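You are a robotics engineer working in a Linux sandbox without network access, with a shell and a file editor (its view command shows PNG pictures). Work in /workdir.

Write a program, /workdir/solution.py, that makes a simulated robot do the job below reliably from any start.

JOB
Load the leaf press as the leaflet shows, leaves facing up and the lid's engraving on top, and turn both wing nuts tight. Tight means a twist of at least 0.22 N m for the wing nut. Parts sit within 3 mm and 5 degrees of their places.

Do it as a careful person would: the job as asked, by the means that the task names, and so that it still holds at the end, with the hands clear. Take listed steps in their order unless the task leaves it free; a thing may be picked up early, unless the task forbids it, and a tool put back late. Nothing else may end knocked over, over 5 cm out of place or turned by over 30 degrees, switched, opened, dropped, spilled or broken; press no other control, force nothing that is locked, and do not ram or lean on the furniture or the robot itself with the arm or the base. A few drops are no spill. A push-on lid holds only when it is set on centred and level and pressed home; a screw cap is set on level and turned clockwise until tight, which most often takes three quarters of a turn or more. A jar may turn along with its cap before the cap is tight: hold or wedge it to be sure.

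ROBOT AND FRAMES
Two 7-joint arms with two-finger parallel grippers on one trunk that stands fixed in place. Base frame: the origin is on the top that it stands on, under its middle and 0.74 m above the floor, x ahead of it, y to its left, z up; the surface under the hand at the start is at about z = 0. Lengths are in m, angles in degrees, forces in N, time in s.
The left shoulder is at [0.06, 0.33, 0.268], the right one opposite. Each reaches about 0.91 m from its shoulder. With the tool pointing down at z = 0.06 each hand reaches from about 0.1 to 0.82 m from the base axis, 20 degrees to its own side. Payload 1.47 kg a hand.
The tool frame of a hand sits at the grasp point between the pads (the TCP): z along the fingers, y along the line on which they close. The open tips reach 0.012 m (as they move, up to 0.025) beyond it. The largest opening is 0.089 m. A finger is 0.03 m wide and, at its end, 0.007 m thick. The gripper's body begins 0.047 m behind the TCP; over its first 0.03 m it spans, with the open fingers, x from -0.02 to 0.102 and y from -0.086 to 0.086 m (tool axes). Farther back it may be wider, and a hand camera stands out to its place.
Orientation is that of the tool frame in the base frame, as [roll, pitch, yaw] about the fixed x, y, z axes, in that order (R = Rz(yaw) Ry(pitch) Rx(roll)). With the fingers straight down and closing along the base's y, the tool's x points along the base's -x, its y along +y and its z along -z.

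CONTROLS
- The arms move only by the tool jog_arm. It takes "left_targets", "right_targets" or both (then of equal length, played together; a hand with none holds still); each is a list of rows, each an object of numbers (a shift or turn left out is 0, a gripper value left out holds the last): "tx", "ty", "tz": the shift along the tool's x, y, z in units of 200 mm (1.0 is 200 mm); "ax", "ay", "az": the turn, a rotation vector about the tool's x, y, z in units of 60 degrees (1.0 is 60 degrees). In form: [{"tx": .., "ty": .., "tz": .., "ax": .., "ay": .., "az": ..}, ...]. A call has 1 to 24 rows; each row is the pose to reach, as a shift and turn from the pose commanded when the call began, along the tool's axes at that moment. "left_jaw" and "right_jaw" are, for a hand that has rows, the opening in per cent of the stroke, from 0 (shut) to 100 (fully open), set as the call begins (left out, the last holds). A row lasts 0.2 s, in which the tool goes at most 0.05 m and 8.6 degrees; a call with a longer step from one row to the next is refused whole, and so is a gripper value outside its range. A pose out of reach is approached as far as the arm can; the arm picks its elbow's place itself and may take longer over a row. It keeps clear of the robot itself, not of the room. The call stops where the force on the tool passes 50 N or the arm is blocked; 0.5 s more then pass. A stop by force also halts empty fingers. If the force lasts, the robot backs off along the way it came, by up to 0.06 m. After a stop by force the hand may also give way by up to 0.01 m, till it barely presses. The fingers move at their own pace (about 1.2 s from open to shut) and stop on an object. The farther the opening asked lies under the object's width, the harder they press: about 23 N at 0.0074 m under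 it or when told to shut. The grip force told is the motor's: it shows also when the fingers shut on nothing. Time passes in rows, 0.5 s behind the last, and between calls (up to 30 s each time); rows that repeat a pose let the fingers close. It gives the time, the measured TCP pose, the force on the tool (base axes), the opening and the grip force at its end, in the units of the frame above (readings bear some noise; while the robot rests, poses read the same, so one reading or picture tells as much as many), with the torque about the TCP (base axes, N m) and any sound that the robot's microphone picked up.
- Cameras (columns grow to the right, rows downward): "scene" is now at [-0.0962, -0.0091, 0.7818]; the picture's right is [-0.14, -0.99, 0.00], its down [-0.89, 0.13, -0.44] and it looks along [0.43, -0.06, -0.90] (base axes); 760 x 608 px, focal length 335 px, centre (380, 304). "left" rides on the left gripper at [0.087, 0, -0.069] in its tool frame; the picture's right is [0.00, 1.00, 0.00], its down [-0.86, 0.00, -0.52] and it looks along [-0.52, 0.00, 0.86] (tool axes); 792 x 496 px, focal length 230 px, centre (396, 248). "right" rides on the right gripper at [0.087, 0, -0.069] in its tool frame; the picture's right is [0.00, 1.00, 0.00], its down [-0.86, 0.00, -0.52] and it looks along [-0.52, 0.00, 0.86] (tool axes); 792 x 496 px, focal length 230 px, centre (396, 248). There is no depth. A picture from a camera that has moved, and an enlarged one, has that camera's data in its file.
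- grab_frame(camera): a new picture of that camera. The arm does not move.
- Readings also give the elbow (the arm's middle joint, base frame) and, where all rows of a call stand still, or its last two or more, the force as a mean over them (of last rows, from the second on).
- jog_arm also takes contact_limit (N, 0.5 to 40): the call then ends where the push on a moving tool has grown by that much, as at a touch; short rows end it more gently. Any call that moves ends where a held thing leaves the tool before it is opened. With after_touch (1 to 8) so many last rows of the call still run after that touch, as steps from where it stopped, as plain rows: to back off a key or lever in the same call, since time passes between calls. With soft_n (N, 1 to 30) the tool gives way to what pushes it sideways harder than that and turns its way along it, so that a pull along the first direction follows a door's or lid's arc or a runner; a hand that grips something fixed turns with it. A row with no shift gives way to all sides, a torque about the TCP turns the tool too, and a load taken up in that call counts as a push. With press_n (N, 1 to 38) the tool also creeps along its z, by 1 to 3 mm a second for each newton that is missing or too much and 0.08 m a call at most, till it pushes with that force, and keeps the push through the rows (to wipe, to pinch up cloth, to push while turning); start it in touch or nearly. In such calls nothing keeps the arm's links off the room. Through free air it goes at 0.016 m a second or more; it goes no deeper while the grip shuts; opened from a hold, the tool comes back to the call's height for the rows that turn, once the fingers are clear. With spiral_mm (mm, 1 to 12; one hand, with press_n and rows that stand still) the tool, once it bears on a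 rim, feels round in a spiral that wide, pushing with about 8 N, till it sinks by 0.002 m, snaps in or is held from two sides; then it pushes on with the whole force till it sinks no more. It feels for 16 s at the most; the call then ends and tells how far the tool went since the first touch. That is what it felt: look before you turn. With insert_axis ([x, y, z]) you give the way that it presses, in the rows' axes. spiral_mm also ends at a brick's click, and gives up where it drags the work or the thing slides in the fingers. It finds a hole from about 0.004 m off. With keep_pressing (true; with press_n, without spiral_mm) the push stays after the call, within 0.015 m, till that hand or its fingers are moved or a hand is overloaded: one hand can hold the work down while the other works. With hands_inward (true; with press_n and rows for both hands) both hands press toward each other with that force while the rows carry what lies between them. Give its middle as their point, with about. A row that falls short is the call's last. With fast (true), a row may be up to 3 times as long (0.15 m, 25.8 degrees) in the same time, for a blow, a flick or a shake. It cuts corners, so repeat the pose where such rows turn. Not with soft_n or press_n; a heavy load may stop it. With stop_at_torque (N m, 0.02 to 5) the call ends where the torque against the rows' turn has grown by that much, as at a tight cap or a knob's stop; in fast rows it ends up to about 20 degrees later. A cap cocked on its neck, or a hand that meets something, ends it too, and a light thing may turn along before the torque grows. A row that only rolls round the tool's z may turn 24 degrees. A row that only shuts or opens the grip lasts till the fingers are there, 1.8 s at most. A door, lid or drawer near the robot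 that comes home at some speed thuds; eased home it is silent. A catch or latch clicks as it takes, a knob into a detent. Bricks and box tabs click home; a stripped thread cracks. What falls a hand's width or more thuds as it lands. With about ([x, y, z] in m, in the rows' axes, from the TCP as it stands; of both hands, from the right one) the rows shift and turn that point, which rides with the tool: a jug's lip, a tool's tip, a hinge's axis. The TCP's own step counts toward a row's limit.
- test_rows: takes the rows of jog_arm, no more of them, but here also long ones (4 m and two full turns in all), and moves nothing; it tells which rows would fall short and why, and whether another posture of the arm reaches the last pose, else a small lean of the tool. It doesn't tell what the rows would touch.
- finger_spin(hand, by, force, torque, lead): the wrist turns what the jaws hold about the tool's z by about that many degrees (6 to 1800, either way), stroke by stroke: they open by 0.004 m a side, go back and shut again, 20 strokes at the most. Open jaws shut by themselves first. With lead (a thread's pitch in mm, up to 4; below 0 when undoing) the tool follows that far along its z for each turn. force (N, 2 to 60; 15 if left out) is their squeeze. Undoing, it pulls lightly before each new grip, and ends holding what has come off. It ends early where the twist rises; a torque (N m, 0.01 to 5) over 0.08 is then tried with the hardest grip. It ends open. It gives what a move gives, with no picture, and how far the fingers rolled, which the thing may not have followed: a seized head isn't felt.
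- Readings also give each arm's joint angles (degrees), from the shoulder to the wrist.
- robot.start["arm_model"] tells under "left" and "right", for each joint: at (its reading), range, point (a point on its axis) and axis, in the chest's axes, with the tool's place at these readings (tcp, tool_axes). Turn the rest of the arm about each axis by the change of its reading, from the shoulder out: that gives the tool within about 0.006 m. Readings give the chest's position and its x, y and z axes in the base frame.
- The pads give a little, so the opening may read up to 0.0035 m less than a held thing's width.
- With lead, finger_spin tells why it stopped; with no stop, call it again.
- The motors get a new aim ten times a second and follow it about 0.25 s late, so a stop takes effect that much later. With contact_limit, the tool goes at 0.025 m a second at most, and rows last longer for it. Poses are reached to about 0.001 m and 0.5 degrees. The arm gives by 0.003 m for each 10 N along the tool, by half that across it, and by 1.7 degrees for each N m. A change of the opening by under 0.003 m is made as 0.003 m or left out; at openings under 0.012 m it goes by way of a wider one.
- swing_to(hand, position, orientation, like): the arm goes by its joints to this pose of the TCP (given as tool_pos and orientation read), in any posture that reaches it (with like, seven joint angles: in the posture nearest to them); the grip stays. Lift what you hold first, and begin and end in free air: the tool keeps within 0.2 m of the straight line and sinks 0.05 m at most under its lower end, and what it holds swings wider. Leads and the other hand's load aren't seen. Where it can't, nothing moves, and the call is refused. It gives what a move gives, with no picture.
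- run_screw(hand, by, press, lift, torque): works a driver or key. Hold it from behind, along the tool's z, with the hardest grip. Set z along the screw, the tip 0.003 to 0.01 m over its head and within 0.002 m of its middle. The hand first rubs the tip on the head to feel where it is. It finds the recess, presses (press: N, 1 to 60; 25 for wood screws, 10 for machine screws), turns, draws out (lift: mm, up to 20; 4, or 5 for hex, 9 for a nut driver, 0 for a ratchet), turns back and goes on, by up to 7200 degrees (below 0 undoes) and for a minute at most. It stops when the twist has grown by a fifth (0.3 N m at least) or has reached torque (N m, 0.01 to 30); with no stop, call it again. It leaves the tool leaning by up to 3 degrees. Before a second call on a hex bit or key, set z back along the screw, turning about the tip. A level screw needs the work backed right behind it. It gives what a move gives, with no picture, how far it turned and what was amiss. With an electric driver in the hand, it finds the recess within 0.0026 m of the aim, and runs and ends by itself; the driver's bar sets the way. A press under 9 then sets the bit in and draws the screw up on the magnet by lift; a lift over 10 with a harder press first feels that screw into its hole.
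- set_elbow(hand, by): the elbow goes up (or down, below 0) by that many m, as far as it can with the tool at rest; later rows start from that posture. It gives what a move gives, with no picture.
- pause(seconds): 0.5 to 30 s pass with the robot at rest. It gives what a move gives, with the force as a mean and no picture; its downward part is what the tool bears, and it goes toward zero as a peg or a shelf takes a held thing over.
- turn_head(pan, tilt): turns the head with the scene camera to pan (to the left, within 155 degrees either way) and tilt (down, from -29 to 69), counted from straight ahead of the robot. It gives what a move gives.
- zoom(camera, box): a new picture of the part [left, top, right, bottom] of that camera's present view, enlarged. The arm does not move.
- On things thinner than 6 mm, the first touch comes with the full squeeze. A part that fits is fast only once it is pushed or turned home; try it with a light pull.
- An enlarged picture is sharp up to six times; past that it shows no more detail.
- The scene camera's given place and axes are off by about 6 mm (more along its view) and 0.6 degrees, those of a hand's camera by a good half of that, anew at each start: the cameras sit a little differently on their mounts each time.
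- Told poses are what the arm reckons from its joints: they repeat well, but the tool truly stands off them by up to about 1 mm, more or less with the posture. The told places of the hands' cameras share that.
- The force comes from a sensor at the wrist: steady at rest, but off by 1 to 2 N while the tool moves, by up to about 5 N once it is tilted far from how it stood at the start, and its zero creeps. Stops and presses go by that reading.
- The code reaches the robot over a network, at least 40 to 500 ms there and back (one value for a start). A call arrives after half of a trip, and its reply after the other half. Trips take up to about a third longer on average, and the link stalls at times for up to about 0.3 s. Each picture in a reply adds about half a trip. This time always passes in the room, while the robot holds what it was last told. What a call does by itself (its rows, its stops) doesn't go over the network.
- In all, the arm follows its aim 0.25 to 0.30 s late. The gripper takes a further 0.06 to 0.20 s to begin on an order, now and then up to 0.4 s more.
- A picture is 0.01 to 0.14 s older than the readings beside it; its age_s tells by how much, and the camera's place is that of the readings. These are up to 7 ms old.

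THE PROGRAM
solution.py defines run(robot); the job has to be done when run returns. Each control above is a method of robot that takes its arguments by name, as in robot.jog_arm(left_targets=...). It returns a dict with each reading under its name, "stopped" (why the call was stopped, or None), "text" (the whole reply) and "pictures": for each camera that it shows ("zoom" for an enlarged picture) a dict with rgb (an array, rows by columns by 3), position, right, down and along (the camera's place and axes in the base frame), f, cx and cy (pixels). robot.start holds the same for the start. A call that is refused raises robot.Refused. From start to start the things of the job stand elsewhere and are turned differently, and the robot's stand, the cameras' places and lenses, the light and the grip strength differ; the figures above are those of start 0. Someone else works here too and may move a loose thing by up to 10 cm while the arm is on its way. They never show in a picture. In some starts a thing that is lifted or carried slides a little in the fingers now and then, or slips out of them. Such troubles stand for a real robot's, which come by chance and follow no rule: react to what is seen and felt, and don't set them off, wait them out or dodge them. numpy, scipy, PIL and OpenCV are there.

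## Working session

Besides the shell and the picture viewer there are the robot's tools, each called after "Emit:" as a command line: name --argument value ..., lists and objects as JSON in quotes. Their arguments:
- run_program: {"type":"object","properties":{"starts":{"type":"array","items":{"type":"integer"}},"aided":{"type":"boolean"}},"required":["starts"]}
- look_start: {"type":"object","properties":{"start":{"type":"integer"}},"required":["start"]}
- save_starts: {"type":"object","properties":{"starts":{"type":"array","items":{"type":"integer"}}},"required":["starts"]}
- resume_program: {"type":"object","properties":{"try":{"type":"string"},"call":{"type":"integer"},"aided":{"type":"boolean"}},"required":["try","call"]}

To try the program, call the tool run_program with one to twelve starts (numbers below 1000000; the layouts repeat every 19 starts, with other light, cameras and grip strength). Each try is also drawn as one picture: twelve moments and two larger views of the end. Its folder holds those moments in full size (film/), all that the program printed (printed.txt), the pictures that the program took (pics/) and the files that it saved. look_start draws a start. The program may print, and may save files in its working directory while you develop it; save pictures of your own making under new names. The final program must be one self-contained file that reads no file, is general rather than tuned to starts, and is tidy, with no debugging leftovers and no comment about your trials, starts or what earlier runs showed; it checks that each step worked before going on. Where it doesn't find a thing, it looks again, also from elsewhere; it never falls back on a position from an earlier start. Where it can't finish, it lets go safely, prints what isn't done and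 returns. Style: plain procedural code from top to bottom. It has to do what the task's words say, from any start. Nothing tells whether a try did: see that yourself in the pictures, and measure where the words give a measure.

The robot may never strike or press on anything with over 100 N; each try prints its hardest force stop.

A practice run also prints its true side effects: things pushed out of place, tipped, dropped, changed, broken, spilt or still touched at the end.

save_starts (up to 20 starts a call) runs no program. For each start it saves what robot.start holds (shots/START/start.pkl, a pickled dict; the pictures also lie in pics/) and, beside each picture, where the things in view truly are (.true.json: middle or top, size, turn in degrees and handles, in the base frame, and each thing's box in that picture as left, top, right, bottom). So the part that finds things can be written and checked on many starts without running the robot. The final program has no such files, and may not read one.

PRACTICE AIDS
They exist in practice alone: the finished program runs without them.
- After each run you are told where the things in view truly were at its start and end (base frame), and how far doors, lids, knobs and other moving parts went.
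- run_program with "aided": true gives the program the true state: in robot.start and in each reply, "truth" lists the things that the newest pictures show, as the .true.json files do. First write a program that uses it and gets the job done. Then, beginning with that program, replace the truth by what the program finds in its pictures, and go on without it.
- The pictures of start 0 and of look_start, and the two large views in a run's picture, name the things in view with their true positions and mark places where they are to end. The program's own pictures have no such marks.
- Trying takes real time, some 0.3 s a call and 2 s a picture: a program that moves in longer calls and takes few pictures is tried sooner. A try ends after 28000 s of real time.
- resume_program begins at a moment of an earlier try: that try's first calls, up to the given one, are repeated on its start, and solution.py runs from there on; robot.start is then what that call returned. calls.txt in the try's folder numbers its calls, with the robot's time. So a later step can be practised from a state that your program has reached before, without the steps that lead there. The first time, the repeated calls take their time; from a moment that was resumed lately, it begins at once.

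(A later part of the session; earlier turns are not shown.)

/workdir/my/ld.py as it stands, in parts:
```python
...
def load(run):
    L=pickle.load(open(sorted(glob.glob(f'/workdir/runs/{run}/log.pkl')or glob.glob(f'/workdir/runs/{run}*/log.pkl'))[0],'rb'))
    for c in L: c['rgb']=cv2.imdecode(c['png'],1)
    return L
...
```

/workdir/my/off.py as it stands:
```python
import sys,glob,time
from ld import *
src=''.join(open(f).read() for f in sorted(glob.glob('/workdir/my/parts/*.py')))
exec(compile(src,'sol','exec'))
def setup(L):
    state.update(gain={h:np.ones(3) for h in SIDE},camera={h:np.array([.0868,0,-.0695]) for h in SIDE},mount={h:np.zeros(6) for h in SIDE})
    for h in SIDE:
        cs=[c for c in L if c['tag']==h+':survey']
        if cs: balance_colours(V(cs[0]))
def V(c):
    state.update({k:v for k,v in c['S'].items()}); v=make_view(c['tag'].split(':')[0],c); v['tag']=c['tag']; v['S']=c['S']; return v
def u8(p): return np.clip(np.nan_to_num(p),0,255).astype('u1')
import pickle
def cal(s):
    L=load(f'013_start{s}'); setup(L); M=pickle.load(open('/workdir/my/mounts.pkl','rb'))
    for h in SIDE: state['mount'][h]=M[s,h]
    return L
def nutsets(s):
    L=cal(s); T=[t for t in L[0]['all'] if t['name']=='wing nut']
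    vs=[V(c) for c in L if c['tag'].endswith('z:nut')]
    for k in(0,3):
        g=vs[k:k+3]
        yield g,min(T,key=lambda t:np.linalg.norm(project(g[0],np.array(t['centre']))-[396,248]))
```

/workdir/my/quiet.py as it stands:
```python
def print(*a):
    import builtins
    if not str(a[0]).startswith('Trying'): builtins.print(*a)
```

```bash
cd /workdir/runs/045_start122 && ls pics | tail -24; cat /workdir/my/off2.py; cat /workdir/my/dev.py
```

```text
777_zoom.json
777_zoom.png
782_zoom.json
782_zoom.png
795_zoom.json
795_zoom.png
796_zoom.json
796_zoom.png
800_zoom.json
800_zoom.png
804_zoom.json
804_zoom.png
808_zoom.json
808_zoom.png
822_zoom.json
822_zoom.png
823_zoom.json
823_zoom.png
827_zoom.json
827_zoom.png
831_zoom.json
831_zoom.png
836_zoom.json
836_zoom.png
from off import *
def VV(c):
    h=c['tag'].split(':')[0]
    state.setdefault('gain',{}); state.setdefault('mount',{}); state.setdefault('camera',{})
    state['gain'][h]=c['gain']; state['mount'][h]=c['mount']; state['camera'][h]=c['camera']; state['table_warmth']=c['tw']
    return V(c)
def at_call(L,n): return [c for c in L if c['call']==n][0]


# ======== development wrapper (not part of the program)
import pickle as _pk, time as _t, traceback as _tb
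_L=open('trace.txt','w',buffering=1); _P=[]; _TR={}; _D=[0]; _N=[0]; _NOW=[0]
np.set_printoptions(precision=4,suppress=True,linewidth=200)
def _w(*a): _L.write(f"{_N[0]:4d} {_NOW[0]:6.1f} "+'  '*_D[0]+' '.join(map(str,a))+'\n')
_C=open('calls2.txt','w',buffering=1)
class _Proxy:
    def __init__(s,r): s._r=r; s.start=r.start; s.Refused=r.Refused
    def __getattr__(s,n):
        def f(**k):
            _N[0]+=1
            try: r=getattr(s._r,n)(**k)
            except s._r.Refused as e: _w('REFUSED',n,e); raise
            _NOW[0]=r.get('time',_NOW[0])
            h=k.get('hand') or k.get('camera') or ('right' if 'right_targets' in k else 'left')
            if n in('grab_frame','zoom'):
                c=dict(list(r['pictures'].values())[0]); c['png']=cv2.imencode('.jpg',c.pop('rgb'),[1,96])[1]; c['tag']=h+':'+n; c['call']=_N[0]
                c['S']={k:v for k,v in state.items() if k.startswith(('left_','right_'))}; c['truth']=r.get('truth'); c['gain']=state['gain'][h].copy(); c['mount']=state['mount'][h].copy(); c['camera']=state['camera'][h]; c['tw']=state.get('table_warmth'); _P.append(c)
                if r.get('truth'): _TR['now']=r['truth']
            elif n=='test_rows': _C.write(f"{_N[0]} test {h} {r['text'][:200]}\n")
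            else:
                snd=[l for l in r['text'].split('\n') if 'sound' in l or 'heard' in l]
                _C.write(f"{_N[0]} {r['time']} {n} {h} n{len(k.get(h+'_targets',[]))} { {a:b for a,b in k.items() if 'targets' not in a and n=='jog_arm'} } {np.round(np.array(r[h+'_tool_pos'])*1e3,1).tolist()} {r[h+'_orientation']} F{r[h+'_ft_force']} T{r[h+'_wrist_torque'][2]} o{r[h+'_opening']} g{r[h+'_gripper_force']} J{np.round(r[h+'_joint angles']).astype(int).tolist()} {r['stopped'] or ''} {snd or ''}\n")
                if snd: _w('SOUND',snd)
                if r['stopped'] and 'contact_limit' not in k: _w('STOP',r['stopped'])
            return r
        return f
_NM={'base':'press base','nut':'wing nut','washer':'washer','lid':'lid','felt':'felt','red':'red leaf blotter','green':'green leaf blotter','yellow':'yellow leaf blotter'}
def _err(t):
    T=[u for u in _TR.get('now',[]) if _NM[t['kind']] in u['name']]
    s=f"{t['kind']} {np.round(t['at']*1e3,1)} yaw {heading(t['axes'][:,0]):.1f} lean {lean_of(t):.1f}"
    if not T: return s
    u=min(T,key=lambda u:np.hypot(*(u['centre'][:2]-t['at'][:2])))
    return s+f" | err {np.round((t['at']-u['centre'])[:2]*1e3,1)} yaw {wrap(heading(t['axes'][:,0])-u['yaw'],180):.1f} tilt {u['tilt']} z {u['foot_top_z']}"
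def _hook(name,post=None,enter=True):
    f=globals()[name]
    def g(*a,**k):
        short=[x if isinstance(x,(str,int)) else x.get('kind','') if isinstance(x,dict) else '' for x in a]
        if enter: _w('>',name,*[x for x in short if x!=''])
        _D[0]+=enter
        try: r=f(*a,**k)
        except Trouble as e:
            if not getattr(e,'told',0): _w('!!',name,e); e.told=1
            raise
        finally: _D[0]-=enter
        if post: 
            x=post(r,*a)
            if x: _w('=',name,x)
        return r
    globals()[name]=g
for _n in 'prepare load_layer load_washer load_nut move_plate move_nut start_nut run_down recover fetch_nut take_nut_on_bolt'.split(): _hook(_n)
for _n in 'stand_up tip_over pick_upright tighten'.split(): _hook(_n,lambda r,*a:str(r))
_hook('run_down',lambda r,*a:str(state['nuts_on']),False)
_hook('in_place',lambda r,v,p,*a:p['kind']+' '+str(r) if not r else '',False)
_hook('first_in_reach',lambda r,h,o,*a:'' if not o else f"{h} none of {len(o)}" if r is None else f"{h} cost {r.get('cost',0):.1f} crowd {crowding(r['poses'][-1]):.1f} of {len(o)}" if len(o)>100 else '',False)
_hook('find_wings',lambda r,*a:str(r),False)
_hook('leaning_fits',lambda r,vs,*a:str(len(vs))+' views',False)
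_pu=pushes
def pushes(h,p):
    r=list(_pu(h,p)); _w('= pushes',h,len(r),{tuple(np.round(g['shift']*1e3).astype(int).tolist()):round(float(g['cost']),1) for g in sorted(r,key=lambda g:-g['cost'])}); return r
_hook('push_plate'); _hook('turn_over'); _hook('lay_flat',lambda r,*a:str(r)); _hook('put_plate',lambda r,h,*a:str(np.round(tool(h)['at']*1e3)),False); _hook('slide_press',lambda r,*a:str(r))
_hook('plan_plate_pick',lambda r,p:'' if not r or r[1]['fair'] and r[1]['cost']<6 else f"{r[0]} fair {r[1]['fair']} cost {r[1]['cost']:.1f} o {r[1]['opening']:.3f}",False)
_hook('examine',lambda r,t,h='?':h[0]+' '+_err(t),False)
_hook('calibrate',lambda r,*a:f"q {r:.2f} {np.round(state['mount'][a[0][0]['hand']][:3]*1e3,1)}",False)
_hook('find_bolt',lambda r,v,near,*h:f"{None if r is None else np.round((r-near)[:2]*1e3,2)}",False)
_hook('fit_nut',lambda r,*a:f"score {r['score']:.0f} "+_err(r),False)
#_hook('find_leaflet',lambda r,*a:f"{r['at']} {heading(r['axes'][:,0]):.1f} board {state['board']['at']} {heading(state['board']['axes'][:,0]):.1f}",False)
_hook('sightings',lambda r,v,k:k+' '+' '.join(f"{np.round(t['at']*1e3).astype(int).tolist()}:{t['score']:.2f}" for t in r[:5]),False)
_hook('measure_held_plate',lambda r,*a:f"{np.round(state['held']['at']*1e3,2)} {np.round(Rotation.from_matrix(state['held']['axes']@turn('y',180)).as_euler('xyz',degrees=True),2)}",False)
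_hook('pick',lambda r,h,t,g:f"{h[0]} {t['kind']} {np.round(state['held']['at']*1e3,1)} yaw {yaw_of(tool(h)):.0f} lean {180-lean_of(tool(h)):.0f} o {state[h+'_opening']} g {state[h+'_gripper_force']}",False)
_hook('slip_over_bolts',lambda r,h,p:f"at {np.round((held_thing()['at']-p['at'])*1e3,1)}",False)
_hook('low_carry',lambda r,*a:f"{r:.3f}",False)
_hook('washer_in_view',lambda r,h,p:f"{None if r is None else np.round((r['at']-p)*1e3,1)}",False)
_fo=fit_outline
_persist=persist
def persist(step,*a):
    _pk.dump({k:v for k,v in state.items() if k not in('robot','pictures','dbg')},open(f'state_{_N[0]}.pkl','wb'))
    return _persist(step,*a)
_T0=_t.time(); _CAP=[8,6000]; _TRB=[0]
class _Stop(Exception): pass
_recover=recover
def recover():
    _TRB[0]+=1
    if _TRB[0]>_CAP[0] or _t.time()-_T0>_CAP[1]: raise _Stop()
    return _recover()
_run=run
def run(robot):
    t0=_t.time()
    try: (globals().get('_main') or _run)(_Proxy(robot))
    except _Stop: _w('DEV CAP'); print('DEV CAP')
    except BaseException: _w(_tb.format_exc()); raise
    finally: _w('END real',round(_t.time()-t0),'cpu',round(_t.process_time())); _pk.dump(_P,open('log.pkl','wb'))
```

```bash
cd /workdir/runs/045_start122 && python - <<'E'
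import cv2,glob,numpy as np,json
fs=sorted(glob.glob('pics/*.png'),key=lambda f:int(f.split('/')[1].split('_')[0]))
fs=[f for f in fs if int(f.split('/')[1].split('_')[0])>620]
print([f.split('/')[1][:-4] for f in fs])
ims=[]
for f in fs[:12]+fs[-4:]:
    im=cv2.resize(cv2.imread(f),(320,300)); cv2.putText(im,f.split('/')[1][:3],(5,20),0,0.7,(0,0,255),2); ims.append(im)
cv2.imwrite('/workdir/my/m.png',np.vstack([np.hstack(ims[i:i+4]) for i in range(0,16,4)]))
print(json.load(open(fs[-1][:-4]+'.json')))
E
cat /workdir/my/parts/e_nuts.py
```

```text
['629_zoom', '634_zoom', '635_zoom', '639_zoom', '643_zoom', '647_zoom', '659_zoom', '660_zoom', '665_zoom', '669_zoom', '673_zoom', '686_zoom', '687_zoom', '691_zoom', '695_zoom', '699_zoom', '713_zoom', '714_zoom', '718_zoom', '722_zoom', '727_zoom', '741_zoom', '742_zoom', '746_zoom', '750_zoom', '754_zoom', '767_zoom', '768_zoom', '773_zoom', '777_zoom', '782_zoom', '795_zoom', '796_zoom', '800_zoom', '804_zoom', '808_zoom', '822_zoom', '823_zoom', '827_zoom', '831_zoom', '836_zoom']
{'position': [0.2614, -0.1849, 0.2595], 'right': [-0.8677, -0.4972, -0.0018], 'down': [-0.4259, 0.7412, 0.519], 'along': [-0.2567, 0.451, -0.8548], 'f': 902.5, 'cx': 14.1, 'cy': 728.9, 'age_s': 0.022}
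# ---------------------------------------------------------------- the wing nuts

def nut_surface():
    """Points of a wing nut about its middle (x along the wings, z toward their tips) with normals and areas."""
    rows, step = [], 0.0017
    for side in (1, -1):
        for x in np.arange(HUB_RADIUS + step / 2, NUT_SPAN / 2, step):
            for z in np.arange(step / 2, NUT_HEIGHT, step):
                if cv2.pointPolygonTest((WING * 1e3).astype(np.float32), (x * 1e3, z * 1e3), False) > 0:
                    rows += [(side * x, face * 0.0015, z, 0, face, 0, step ** 2) for face in (1, -1)]
        for start, end in zip(WING[:-1], WING[1:]):
            length = np.linalg.norm(end - start)
            count = int(length / 0.0025) + 1
            for x, z in start + np.outer((np.arange(count) + 0.5) / count, end - start):
                rows.append((side * x, 0, z, side * (end - start)[1] / length, 0, (start - end)[0] / length, 0.003 * length / count))
    for angle in np.radians(range(9, 360, 18)):
        x, y, arc = np.cos(angle), np.sin(angle), np.radians(18)
        rows += [(HUB_RADIUS * x, HUB_RADIUS * y, part * HUB_HEIGHT, x, y, 0, HUB_RADIUS * arc * HUB_HEIGHT / 4) for part in (0.12, 0.37, 0.63, 0.88)]
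        rows += [(r * x, r * y, z, 0, 0, way, r * arc * 0.0018) for r in (0.004, 0.0058) for z, way in ((0, -1), (HUB_HEIGHT, 1))]
    return (np.array(rows) - [0, 0, NUT_HEIGHT / 2, 0, 0, 0, 0]).astype(np.float32)


NUT = nut_surface()


def steel_mask(picture):
    """What is neither as warm as wood nor as cold as the board, like steel that mirrors the ceiling."""
    smooth = cv2.GaussianBlur(picture, (0, 0), 0.8)
    red, green, blue = np.moveaxis(np.log(smooth + 5), -1, 0)
    return (ramp(red - blue, 0.22, 0.08) * ramp(green - red, 0.23, 0.11) * ramp(smooth.max(-1), 40, 65)).astype(np.float32)


def small_things(mask, step):
    """The mask without what is wider than a wing nut, and with what is longer than one made faint."""
    size = round(0.017 / step) | 1
    narrow = cv2.morphologyEx(mask, cv2.MORPH_TOPHAT, cv2.getStructuringElement(cv2.MORPH_ELLIPSE, (size, size)))
    bars = [np.all(np.abs(grid(np.zeros(3), 0.022, step) @ turn("z", angle)) < (0.021, 0.0013, 1), -1) for angle in range(0, 180, 10)]
    long = [cv2.morphologyEx(mask, cv2.MORPH_OPEN, np.uint8(bar), borderType=cv2.BORDER_CONSTANT, borderValue=0) for bar in bars]
    return narrow * (1 - 0.65 * np.max(long, 0))


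def laid_flat(poses, lean, floor):
    """Poses (shift, rotation vector) changed as little as need be to rest on a floor, leaning so."""
    axes = Rotation.from_rotvec(poses[:, 3:]).as_matrix()
    yaw = np.degrees(np.arctan2(axes[:, 1, 0], axes[:, 0, 0])) + 180 * (axes[:, 2, 1] < 0)
    height = floor - np.min(NUT[:, :3] @ turn("x", lean)[2])
    return np.c_[poses[:, :2], np.full(len(yaw), height), Rotation.from_euler("xz", np.c_[0 * yaw + lean, yaw], degrees=True).as_rotvec()]


def fit_nut(views, near, floors):
    """The pose of the nut near a place, resting between two floor heights, by a random search on close views."""
    step, half = 0.0005, 0.045
    points = grid(near, half, step)
    masks = [small_things(steel_mask(top_view([view], points)), step) for view in views]
    rays = [(near - camera(view)["at"]) / np.linalg.norm(near - camera(view)["at"]) for view in views]
    random = np.random.default_rng(0)

    def score(poses, blurred):
        axes = Rotation.from_rotvec(poses[:, 3:]).as_matrix().astype(np.float32)
        spots = axes @ NUT[:, :3].T + poses[:, :3, None].astype(np.float32)
        normals = axes @ NUT[:, 3:6].T
        total = 0
        for mask, ray in zip(blurred, np.float32(rays)):
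            facing = -(ray @ normals)
            area = NUT[:, 6] * np.maximum(facing, 0) * np.clip((ray[2] + 2 * facing * normals[:, 2]) / 0.35, 0, 1)
            x, y = ((spots[:, axis] - spots[:, 2] * ray[axis] / ray[2] + half) / step for axis in (0, 1))
            total = total + np.sum(area * (cv2.remap(mask, y, x, cv2.INTER_LINEAR) - 0.45), 1)
        lowest = spots[:, 2].min(1) + near[2]
        return total * 1e6 / len(views) - (np.abs(lowest - np.clip(lowest, *floors)) / 0.001) ** 2

    def search(poses, stages, lean=None, floor=None):
        for blur, spread, keep, copies in stages:
            poses = poses if lean is None else laid_flat(poses, lean, floor - near[2])
            scores = score(poses, [gaussian_filter(mask, blur) for mask in masks])
            best = poses[np.argsort(-scores)[:keep]]
            children = np.repeat(best, copies, 0)
            children[:, :3] += random.normal(0, 0.0015 * spread, (len(children), 3))
            jolt = Rotation.from_rotvec(random.normal(0, 0.2 * spread, (len(children), 3)))
            children[:, 3:] = (jolt * Rotation.from_rotvec(children[:, 3:])).as_rotvec()
            poses = np.r_[best, children]
        return {"kind": "nut", "at": near + best[0, :3], "axes": Rotation.from_rotvec(best[0, 3:]).as_matrix(), "score": scores.max()}

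    blob = np.mean([gaussian_filter(ramp(mask, 0.4, 1), 0.004 / step) for mask in masks], 0)
    blob *= np.exp(-np.sum((points - near) ** 2, -1) / 0.04 ** 2)
    middle = points[np.unravel_index(blob.argmax(), blob.shape)] - near
    poses = np.c_[middle + random.normal(0, (0.006, 0.006, 0.002), (6000, 3)), Rotation.random(6000, 0).as_rotvec()]
    stages = [(4, 1.0, 150, 8)] * 4 + [(2, 0.5, 80, 10)] * 5 + [(1, 0.25, 30, 12)] * 6 + [(0.6, 0.1, 10, 25)] * 5
    flat = max((search(poses[:1500], stages[2::2], lean, floor) for lean in NUT_LEANS for floor in set(floors)), key=lambda fit: fit["score"])
    free = search(poses, stages)
    return flat if flat["score"] > free["score"] - 12 else free


def find_wings(view, middle):
    """The heading of the wings of the upright nut with this middle, seen from above, or None."""
    step, scores = 0.0003, []
    points = grid(middle + UP * (NUT_HEIGHT / 2 - 0.001), 0.024, step)
    steel = steel_mask(top_view([view], points))
    for angle in range(180):
        spots = grid(np.zeros(3), (0.0175, 0.0036), 2 * step) @ turn("z", angle).T
        x, y = (np.float32(spots[..., axis] / step + len(points) // 2) for axis in (0, 1))
        strip = cv2.remap(steel, y, x, cv2.INTER_LINEAR)
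        ends = strip[:8].mean(0), strip[-8:].mean(0)
        scores.append(np.mean([end[4:-4].mean() - end[[0, -1]].mean() for end in ends]))
    return int(np.argmax(gaussian_filter1d(scores, 2, mode="wrap"))) if max(scores) > 0.25 else None
```

View /workdir/my/m.png

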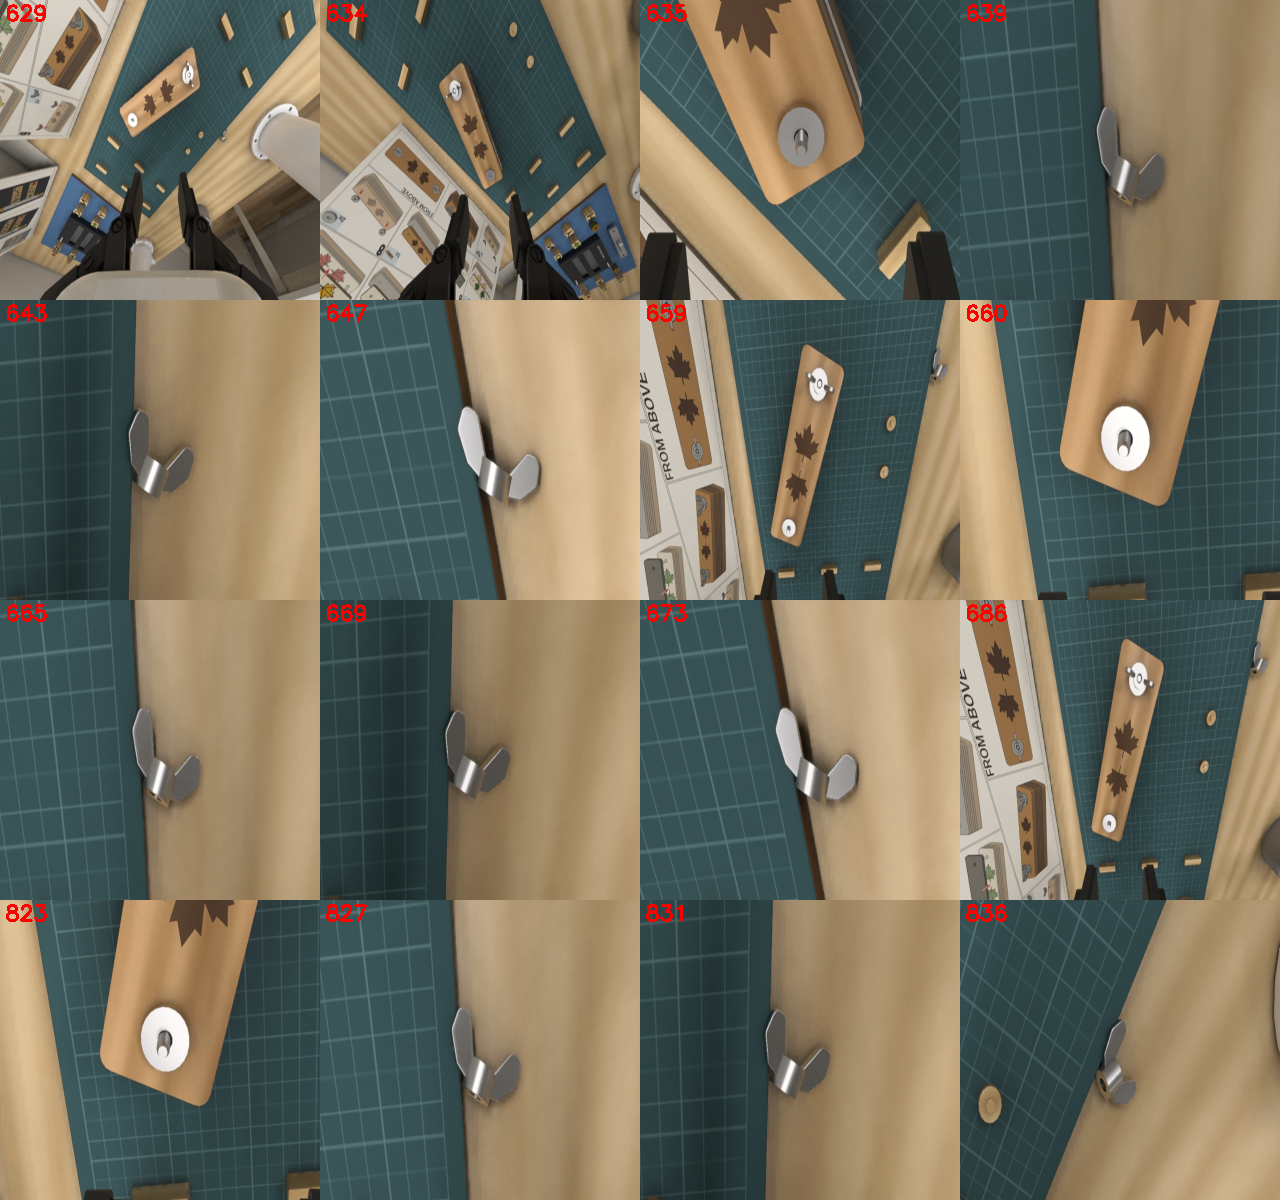

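```bash
cd /workdir/my/parts && cat h_stock.py
```

```text
# ---------------------------------------------------------------- where things are

def loose(kind):
    return [thing for thing in state["things"] if thing["kind"] == kind]


def missing(kind):
    return len(loose(kind)) < state["needed"].count(kind)


def forget(thing):
    state["things"] = [other for other in state["things"] if other is not thing]
    state["searched"].discard(thing["kind"])


def lost(thing):
    forget(thing)
    return Trouble(f"the {thing['kind']} isn't where it was")


def stack_top():
    return offset(loose("base")[0], UP * state["stack"])


def gap_to(plate, points):
    """How far points lie outside a plate, seen from above."""
    beyond = np.abs(to_local(level(plate["at"], plate["axes"]), points)[..., :2]) - (LENGTH / 2, WIDTH / 2)
    return np.linalg.norm(np.maximum(beyond, 0), axis=-1)


def overviews():
    """Views of the whole table, from one place after another."""
    middle = state["board"]["at"][1] if "board" in state else -0.15
    for hand, x, y, z, yaw in (("right", 0.42, -0.04, 0.46, 180), ("left", 0.42, 0.12, 0.46, 180),
                               ("right", 0.27, 0.0, 0.42, -90), ("left", 0.24, 0.08, 0.42, 90), ("right", 0.36, -0.15, 0.42, 180)):
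        use(hand)
        pose = with_eye_at(hand, [x, middle + y, z], yaw)
        if reachable(hand, route(hand, pose)):
            travel(hand, pose, FULL_OPENING)
            views = [photo(hand)]
            width, height = 2 * views[0]["centre"]
            boxes = [np.array([left, top, left + 0.38, top + 0.38]) * [width, height, width, height] for left in (0.13, 0.49) for top in (0, 0.24)]
            yield views + [photo(hand, box) for box in boxes]


def find_leaflet(views):
    """The line along which the leaflet stands: the nearest long white edge beyond the board."""
    best = (0.3, level(state["board"]["at"] * [1, 1, 0] + [0.17, 0, 0]))
    for yaw in np.arange(-6, 6.1, 0.5):
        frame = level(state["board"]["at"] * [1, 1, 0] + [0.21, 0, 0], turn("z", yaw))
        points = from_local(frame, grid(np.zeros(3), (0.055, 0.12), 0.001))
        white = colour_masks(top_view(views, points))["plain"].mean(1)
        for index in range(10, len(white) - 6):
            score = white[index:index + 6].mean() - white[index - 10:index - 1].mean() - 0.004 * index
            if score > best[0]:
                best = (score, dict(frame, at=points[index, points.shape[1] // 2]))
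    return best[1]


def on_ground(views, place):
    """Whether mostly board or wood lies round a place, short of the leaflet and off the robot's feet."""
    masks = colour_masks(top_view(views, grid(place, 0.034, 0.002)))
    ground = np.maximum(masks["teal"], 2 * masks["wood"]) > 0.5
    feet = [np.hypot(*(place[:2] - foot)) for foot in (*SHOULDER.values(), (0, 0))]
    return ground.mean() > 0.42 and min(feet) > 0.085 and to_local(state["leaflet"], place)[0] < -0.005


def faces(kind, face_down):
    """What a plate of a kind looks like from above."""
    if face_down:
        return {"felt": [], "lid": ["base"]}.get(kind, ["felt", "blank"])
    return [state["top"] if kind == "base" else kind]


def slopes():
    """The planes in which a plate leans on the bolts or on the side of the press."""
    return [{"at": from_local(press, [0, side * y, z]), "axes": press["axes"] @ turn("x", -side * angle)}
            for press in loose("base") for side in (-1, 1) for y, z, angle in ((0.014, state["stack"] + 0.025, 60), (0.043, 0.003, 35))]


def sightings(views, kind):
    """What may be a thing of this kind in views of the whole table, the likeliest first."""
    middle, half = state["board"]["at"] * [1, 1, 0] - [0.035, 0, 0], (0.24, 0.44)
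    on_lid = [stack_top()] if state["top"] == "lid" and loose("base") else []
    if kind == "nut":
        found = find_nut_spots(views, middle + 0.012 * UP, half)
        found += [spot for lid in on_lid for spot in find_nut_spots(views, lid["at"] + 0.008 * UP, 0.1)
                  if gap_to(lid, spot["at"]) == 0 and np.linalg.norm(spot["at"] - lid["at"]) < 0.055]
        return sorted((spot for spot in found if on_ground(views, spot["at"])), key=lambda spot: -spot["score"])[:8]
    if kind == "washer":
        found = find_washers(views, middle + 0.02 * UP, half)
        found += [spot for lid in on_lid for spot in find_washers(views, lid["at"] + WASHER_THICK * UP, 0.1) if gap_to(lid, spot["at"]) == 0]
        return sorted((spot for spot in found if spot["score"] > 0.55 and on_ground(views, spot["at"])), key=lambda spot: -spot["score"])
    if "plates" not in views[0]:
        views[0]["plates"] = [plate for height in (0.022, 0.06) for plate in find_plates(views, level(middle + height * UP), half)]
    found, eye = views[0]["plates"], camera(views[0])["at"]
    if kind != "base":
        found = [dict(plate, at=along_ray(eye, plate["at"], max(plate["at"][2], RISER_TOP + THICK[kind]))) for plate in found]
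    if kind in state["fallen"]:
        found = found + [plate for slope in slopes() if to_local(slope, eye)[2] > 0.1 for plate in find_plates(views, slope, (0.22, 0.06))]
    found = [dict(plate, kind=kind, face_down=face_down, score=plate["score"] / (1 + 3 * face_down))
             for face_down in {False, kind in state["fallen"]} for plate in found
             if plate["kind"] in faces(kind, face_down) and to_local(state["leaflet"], plate["at"])[0] < 0]
    return sorted(found, key=lambda plate: -plate["score"])


def is_known(thing, eye):
    """Whether a sighting is only another look at something already noted."""
    def distance_to(point):
        return np.linalg.norm(along_ray(eye, point, thing["at"][2]) - thing["at"])

    for other in state["things"]:
        distance = distance_to(other["at"])
        if distance < 0.02 and (other["kind"] == thing["kind"] or thing.get("face_down") and faces(other["kind"], False)[0] in faces(thing["kind"], True)):
            return True
        if thing["kind"] in ("nut", "washer"):
            if other["kind"] == "washer" and distance < 0.017:
                return True
            if other["kind"] in ("red", "yellow", "green", "felt") and gap_to(other, thing["at"]) == 0:
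                return True
            if other["kind"] == "base" and min(distance_to(tip - drop * UP) for tip in bolt_tips(other) for drop in (0, 0.01, 0.02, 0.03)) < 0.017:
                return True
    return False


def take_stock(kinds):
    """Looks over the table for the missing things of these kinds, unless that has just been in vain."""
    kinds = [kind for kind in dict.fromkeys(kinds) if missing(kind) and kind not in state["searched"]]
    for views in overviews() if kinds else ():
        state["board"] = find_board(views) or state["board"]
        if "seen" not in state["leaflet"]:
            state["leaflet"] = dict(find_leaflet(views), seen=True)
        for kind in filter(missing, kinds):
            for thing in sightings(views, kind):
                if missing(kind) and not is_known(thing, camera(views[0])["at"]):
                    state["things"].append(thing)
                    try:
                        if kind in ("base", "nut", *state["fallen"]):
                            examine(thing)
                    except Trouble:
                        forget(thing)
        if not any(map(missing, kinds)):
            break
    state["searched"].update(filter(missing, kinds))


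def find(kind):
    """The loose things of a kind, of which there has to be one."""
    if not loose(kind):
        state["searched"].discard(kind)
    take_stock([kind])
    if not loose(kind):
        raise Trouble(f"can't find the {kind}")
    return loose(kind)


def examine(thing, hand=None):
    """Measures a thing's pose from close by, with the other hand if this one gets no view. A thing that isn't there is forgotten."""
    measure = {"base": examine_press, "washer": examine_washer, "nut": examine_nut}.get(thing["kind"], examine_plate)
    hand = hand or hands_for(thing["at"])[0]
    try:
        measure(hand, thing)
    except OutOfReach:
        measure(other_than(hand), thing)


def in_place(view, plate, beyond, way):
    """Whether a view shows the part of a plate's outline that lies beyond a point where it is expected."""
    shape = outline(LENGTH, WIDTH)
    shape = shape[(from_local(plate, shape[:, :3]) - beyond) @ way > 0]
    return support(view, fit_outline([view], plate, shape, (0.003,), (0.002, 0.002, 0.001, 0.01, 0.01, 0.02)), shape, 0.002) >= 0.3


def merit(view, plate):
    """Up to 2: how well a view bears out a plate's outline as a whole, and its worse half."""
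    shape = outline(LENGTH, WIDTH)
    gaps = edge_gaps(view, plate, find_edges(view, plate, shape, 0.0015), 0)
    return np.sum(np.abs(gaps) < 0.0006) / len(shape) + min(support(view, plate, shape[shape[:, 0] * end > 0], 0.0015) for end in (-1, 1))


def mismatch(views, plate):
    """How much the views disagree about a plate's face, and how uneven its plain rim looks in them."""
    face = grid(np.zeros(3), (0.087, 0.0255), 0.0015)
    pictures = np.log([sample(view, project(view, from_local(plate, face))) + 20 for view in views])
    pictures = np.nan_to_num(pictures - np.median(np.nan_to_num(pictures[:, ::4, ::4], nan=5), (1, 2), keepdims=True))
    rim = np.any(np.abs(face[..., :2]) > (0.077, 0.0215), -1)
    return np.abs(pictures - pictures.mean(0)).mean() + np.abs(pictures[:, rim]).mean()


def fit_face(views, plate):
    """Moves a plate till the views agree about its face. This works where its edges are faint."""
    def moved(step):
        return {"at": from_local(plate, 0.005 * step[:3]), "axes": plate["axes"] @ Rotation.from_rotvec(step[3:] * (0.15, 0.04, 0.04)).as_matrix()}

    return moved(minimize(lambda step: mismatch(views, moved(step)) + 0.0005 * step @ step, np.zeros(6), method="Nelder-Mead",
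                          options={"initial_simplex": np.r_[np.eye(6), np.full((1, 6), -0.3)], "xatol": 0.05, "fatol": 0.001}).x)


def leaning_fits(views, sighted):
    """Poses that suit several views of a plate that may lean any way. It has been found roughly, each time from some eye."""
    shape, leeway = outline(LENGTH, WIDTH), (0.02, 0.02, 0.015, 0.2, 0.2, 0.2)
    found, eye = max(sighted, key=lambda sighting: sighting[0]["score"])
    seeds = [{"at": along_ray(eye, found["at"], height), "axes": found["axes"] @ turn("xy", (roll, pitch))}
             for height, roll, pitch in product((0.02, 0.04, 0.06), (-50, -25, 0, 25, 50), (-10, 0, 10))]
    seeds = [seed for seed in seeds if lean_of(seed) < 75] + [found for found, _ in sighted]
    rough = sorted((fit_outline(views, seed, shape[::3], (0.009, 0.005), leeway) for seed in seeds), key=lambda fit: -fit["support"])
    seeds = sorted(seeds + rough, key=lambda seed: mismatch(views, seed))[:3] + [found for found, _ in sighted if lean_of(found) > 1]
    return ([fit_outline(views, fit, shape, (0.005, 0.003, 0.0015), leeway) for fit in rough[:12]]
            + [fit_outline(views, fit_face(views, seed), shape, (0.002, 0.0015), leeway) for seed in seeds])


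def plate_in_view(hand, plate, heights, yaws=range(0, 360, 30)):
    """The pose of the plate at a place, or None. Unless it plainly lies level at one of the heights, it is looked at from more sides."""
    whole, views, sighted, fits = from_local(plate, [(x, y, 0) for x in (-0.108, 0.108) for y in (-0.04, 0.04)]), [], [], []
    while len(views) < (3 if sighted else 2):
        try:
            before_face = plate["at"] + plate["axes"][:, 2] * [0.1, 0.1, 0]
            look_down_on(hand, before_face, 0.23, 0.05, [camera(view)["at"] for view in views], yaws, whole)
        except OutOfReach:
            if not views:
                raise
            break
        view = close_up(hand, plate["at"], 0.13)
        views.append(view)
        planes = [level(plate["at"]), plate][:1 + (lean_of(plate) > 15)]
        for found in (found for plane in planes for found in find_plates([view], plane, 0.16)):
            if found["kind"] in faces(plate["kind"], plate["face_down"]) and np.linalg.norm(found["at"] - plate["at"]) < 0.045:
                sighted.append((found, camera(view)["at"]))
                fits += [fit_level([view], level(along_ray(camera(view)["at"], found["at"], height), found["axes"]), outline(LENGTH, WIDTH),
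                                   (0.009, 0.005, 0.003, 0.0015)) for height in heights if lean_of(found) < 1]
        best = max(fits, key=lambda fit: merit(view, fit), default=None)
        if best and merit(view, best) > 1.35:
            return {"at": best["at"], "axes": best["axes"]}
    fits = [fit for fit in fits + (sighted and leaning_fits(views, sighted)) if max(merit(view, fit) for view in views) > 0.75]
    best = max(fits, default=None, key=lambda fit: np.mean([merit(view, fit) for view in views]) - 8 * mismatch(views, fit) + 0.15 * (lean_of(fit) < 0.01))
    return best and {"at": best["at"], "axes": best["axes"]}


def examine_plate(hand, plate):
    floors = [0, BOARD_TOP, RISER_TOP] + [stack_top()["at"][2] for press in loose("base") if gap_to(press, plate["at"]) == 0]
    found = plate_in_view(hand, plate, THICK[plate["kind"]] + np.array(floors))
    if found is None:
        raise lost(plate)
    plate.update(found)


def bolt_from_above(hand, tip):
    look_down_on(hand, tip, 0.15)
    return find_bolt(close_up(hand, tip, 0.012), tip, 0.005, 0.1)


def examine_press(hand, press):
    """Finds the press by the outline of its top plate, and exactly by the tips of its free bolts."""
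    heights, on_board = THICK["base"] + state["stack"] + np.array([0, BOARD_TOP]), floor_height(press["at"]) > 0
    yaws = [90 * SIDE[hand] + change for change in (0, -45, 45)] if on_board else range(0, 360, 30)
    top = plate_in_view(hand, dict(press, at=np.r_[press["at"][:2], heights[int(on_board)]]), heights, yaws)
    if top is not None:
        press.update(at=top["at"] - state["stack"] * top["axes"][:, 2], axes=top["axes"] @ turn("z", 180 * (top["axes"][1, 0] < 0)))
    elif "seen_by" not in press:
        raise lost(press)
    tips, free = bolt_tips(press), [end for end in (0, 1) if end not in state["nuts_on"]]
    found = {end: find_bolt(close_up(hand, tips[end], 0.012), tips[end], 0.004, 0.07) for end in free}
    found = {end: bolt_from_above(hand, tips[end]) if tip is None else tip for end, tip in found.items()}
    seen = [end for end, tip in found.items() if tip is not None]
    if len(seen) < (max(len(free), 1) if top is None else state["top"] in ("base", "felt")):
        raise lost(press)
    if len(seen) == 2:
        if abs(np.linalg.norm(found[1] - found[0]) - BOLT_SPACING) > 0.003:
            raise lost(press)
        press["axes"] = turn("z", heading(found[1] - found[0]) - heading(tips[1] - tips[0])) @ press["axes"]
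    if seen:
        press["at"] = press["at"] + np.mean([found[end] - bolt_tips(press)[end] for end in seen], 0)
    press["seen_by"] = hand


def washer_in_view(hand, place):
    """Looks straight down at a place and returns the pose of the washer there, or None."""
    look_down_on(hand, place, 0.17)
    views = [close_up(hand, place, 0.03)]
    found = [washer for washer in find_washers(views, place, 0.03) if washer["score"] > 0.45]
    if not found:
        return None
    rim = np.array([(WASHER_SIZE / 2 * x, WASHER_SIZE / 2 * y, 0, x, y, 0) for x, y, _ in (turn("z", angle)[:, 0] for angle in range(0, 360, 6))])
    found = fit_level(views, found[0], rim, (0.0015, 0.0008))
    return {"at": found["at"], "axes": np.eye(3)}


def examine_washer(hand, washer):
    pegs = from_local(state["board"], [(-0.095, y, 0.009) for y in (-0.026, 0.026)])
    on_peg = np.hypot(*(pegs - washer["at"])[:, :2].T).min() < 0.012
    floor = stack_top()["at"][2] if washer["at"][2] > 0.045 else pegs[0, 2] if on_peg else floor_height(washer["at"])
    found = washer_in_view(hand, np.r_[washer["at"][:2], floor + WASHER_THICK])
    if found is None:
        raise lost(washer)
    washer.update(found)


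def examine_nut(hand, nut):
    """Looks at a nut's place from three sides."""
    floors = floor_height(grid(nut["at"], 0.022, 0.022)) if nut["at"][2] < 0.045 else stack_top()["at"][2:]
    place, views = np.r_[nut["at"][:2], floors.mean() + 0.007], []
    for _ in range(3):
        look_down_on(hand, place, 0.25, avoid=[camera(view)["at"] for view in views])
        views.append(close_up(hand, place, 0.04))
    found = fit_nut(views, place, (floors.min(), floors.max()))
    taken = any(np.linalg.norm(other["at"] - found["at"]) < 0.012 for other in state["things"] if other is not nut)
    if taken or found["score"] < 35:
        raise lost(nut)
    nut.update(found)


def prepare(hand):
    """Balances the colours of a hand's camera and finds how it sits, from the plates on that hand's side."""
    for eye in ((0.42, -0.19, 0.46), (0.42, -0.05, 0.46), (0.4, -0.3, 0.46)):
        use(hand)
        pose = with_eye_at(hand, np.add(eye, (0, 0.15 if hand == "left" else 0, 0)), 180)
        if not reachable(hand, route(hand, pose)):
            continue
        travel(hand, pose, FULL_OPENING)
        view = photo(hand)
        balance_colours(view)
        board = find_board([view])
        if board is None:
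            continue
        state.update(board=board, turning_line=board["at"][0] + 0.03, leaflet=level(board["at"] * [1, 1, 0] + [0.17, 0, 0]))
        places = riser_places()[(SIDE[hand] + 1) // 2::2]
        plates = [dict(plate, at=np.r_[plate["at"][:2], RISER_TOP + THICK[plate["kind"]]])
                  for plate in find_plates([view], level(places[1] + 0.006 * UP), (0.17, 0.14))
                  if plate["kind"] in LAYERS and np.hypot(*(places - plate["at"])[:, :2].T).min() < 0.02]
        if len(plates) < 2:
            continue
        views = []
        for x, y, z, yaw in ((0.03, 0, 0.26, 180), (0.05, -0.1, 0.26, 90), (0.03, 0.07, 0.26, 25),
                             (0.03, -0.02, 0.14, 25), (0.07, 0.05, 0.14, 90), (0.03, -0.08, 0.14, 180)):
            travel(hand, pointing_down(np.r_[places[1, :2] + [x, y * SIDE[hand]], z], yaw * SIDE[hand]))
            views.append(photo(hand))
        if calibrate(views, plates) > 0.3:
            return
    raise Trouble(f"can't find the board and its plates with the {hand} camera")
```

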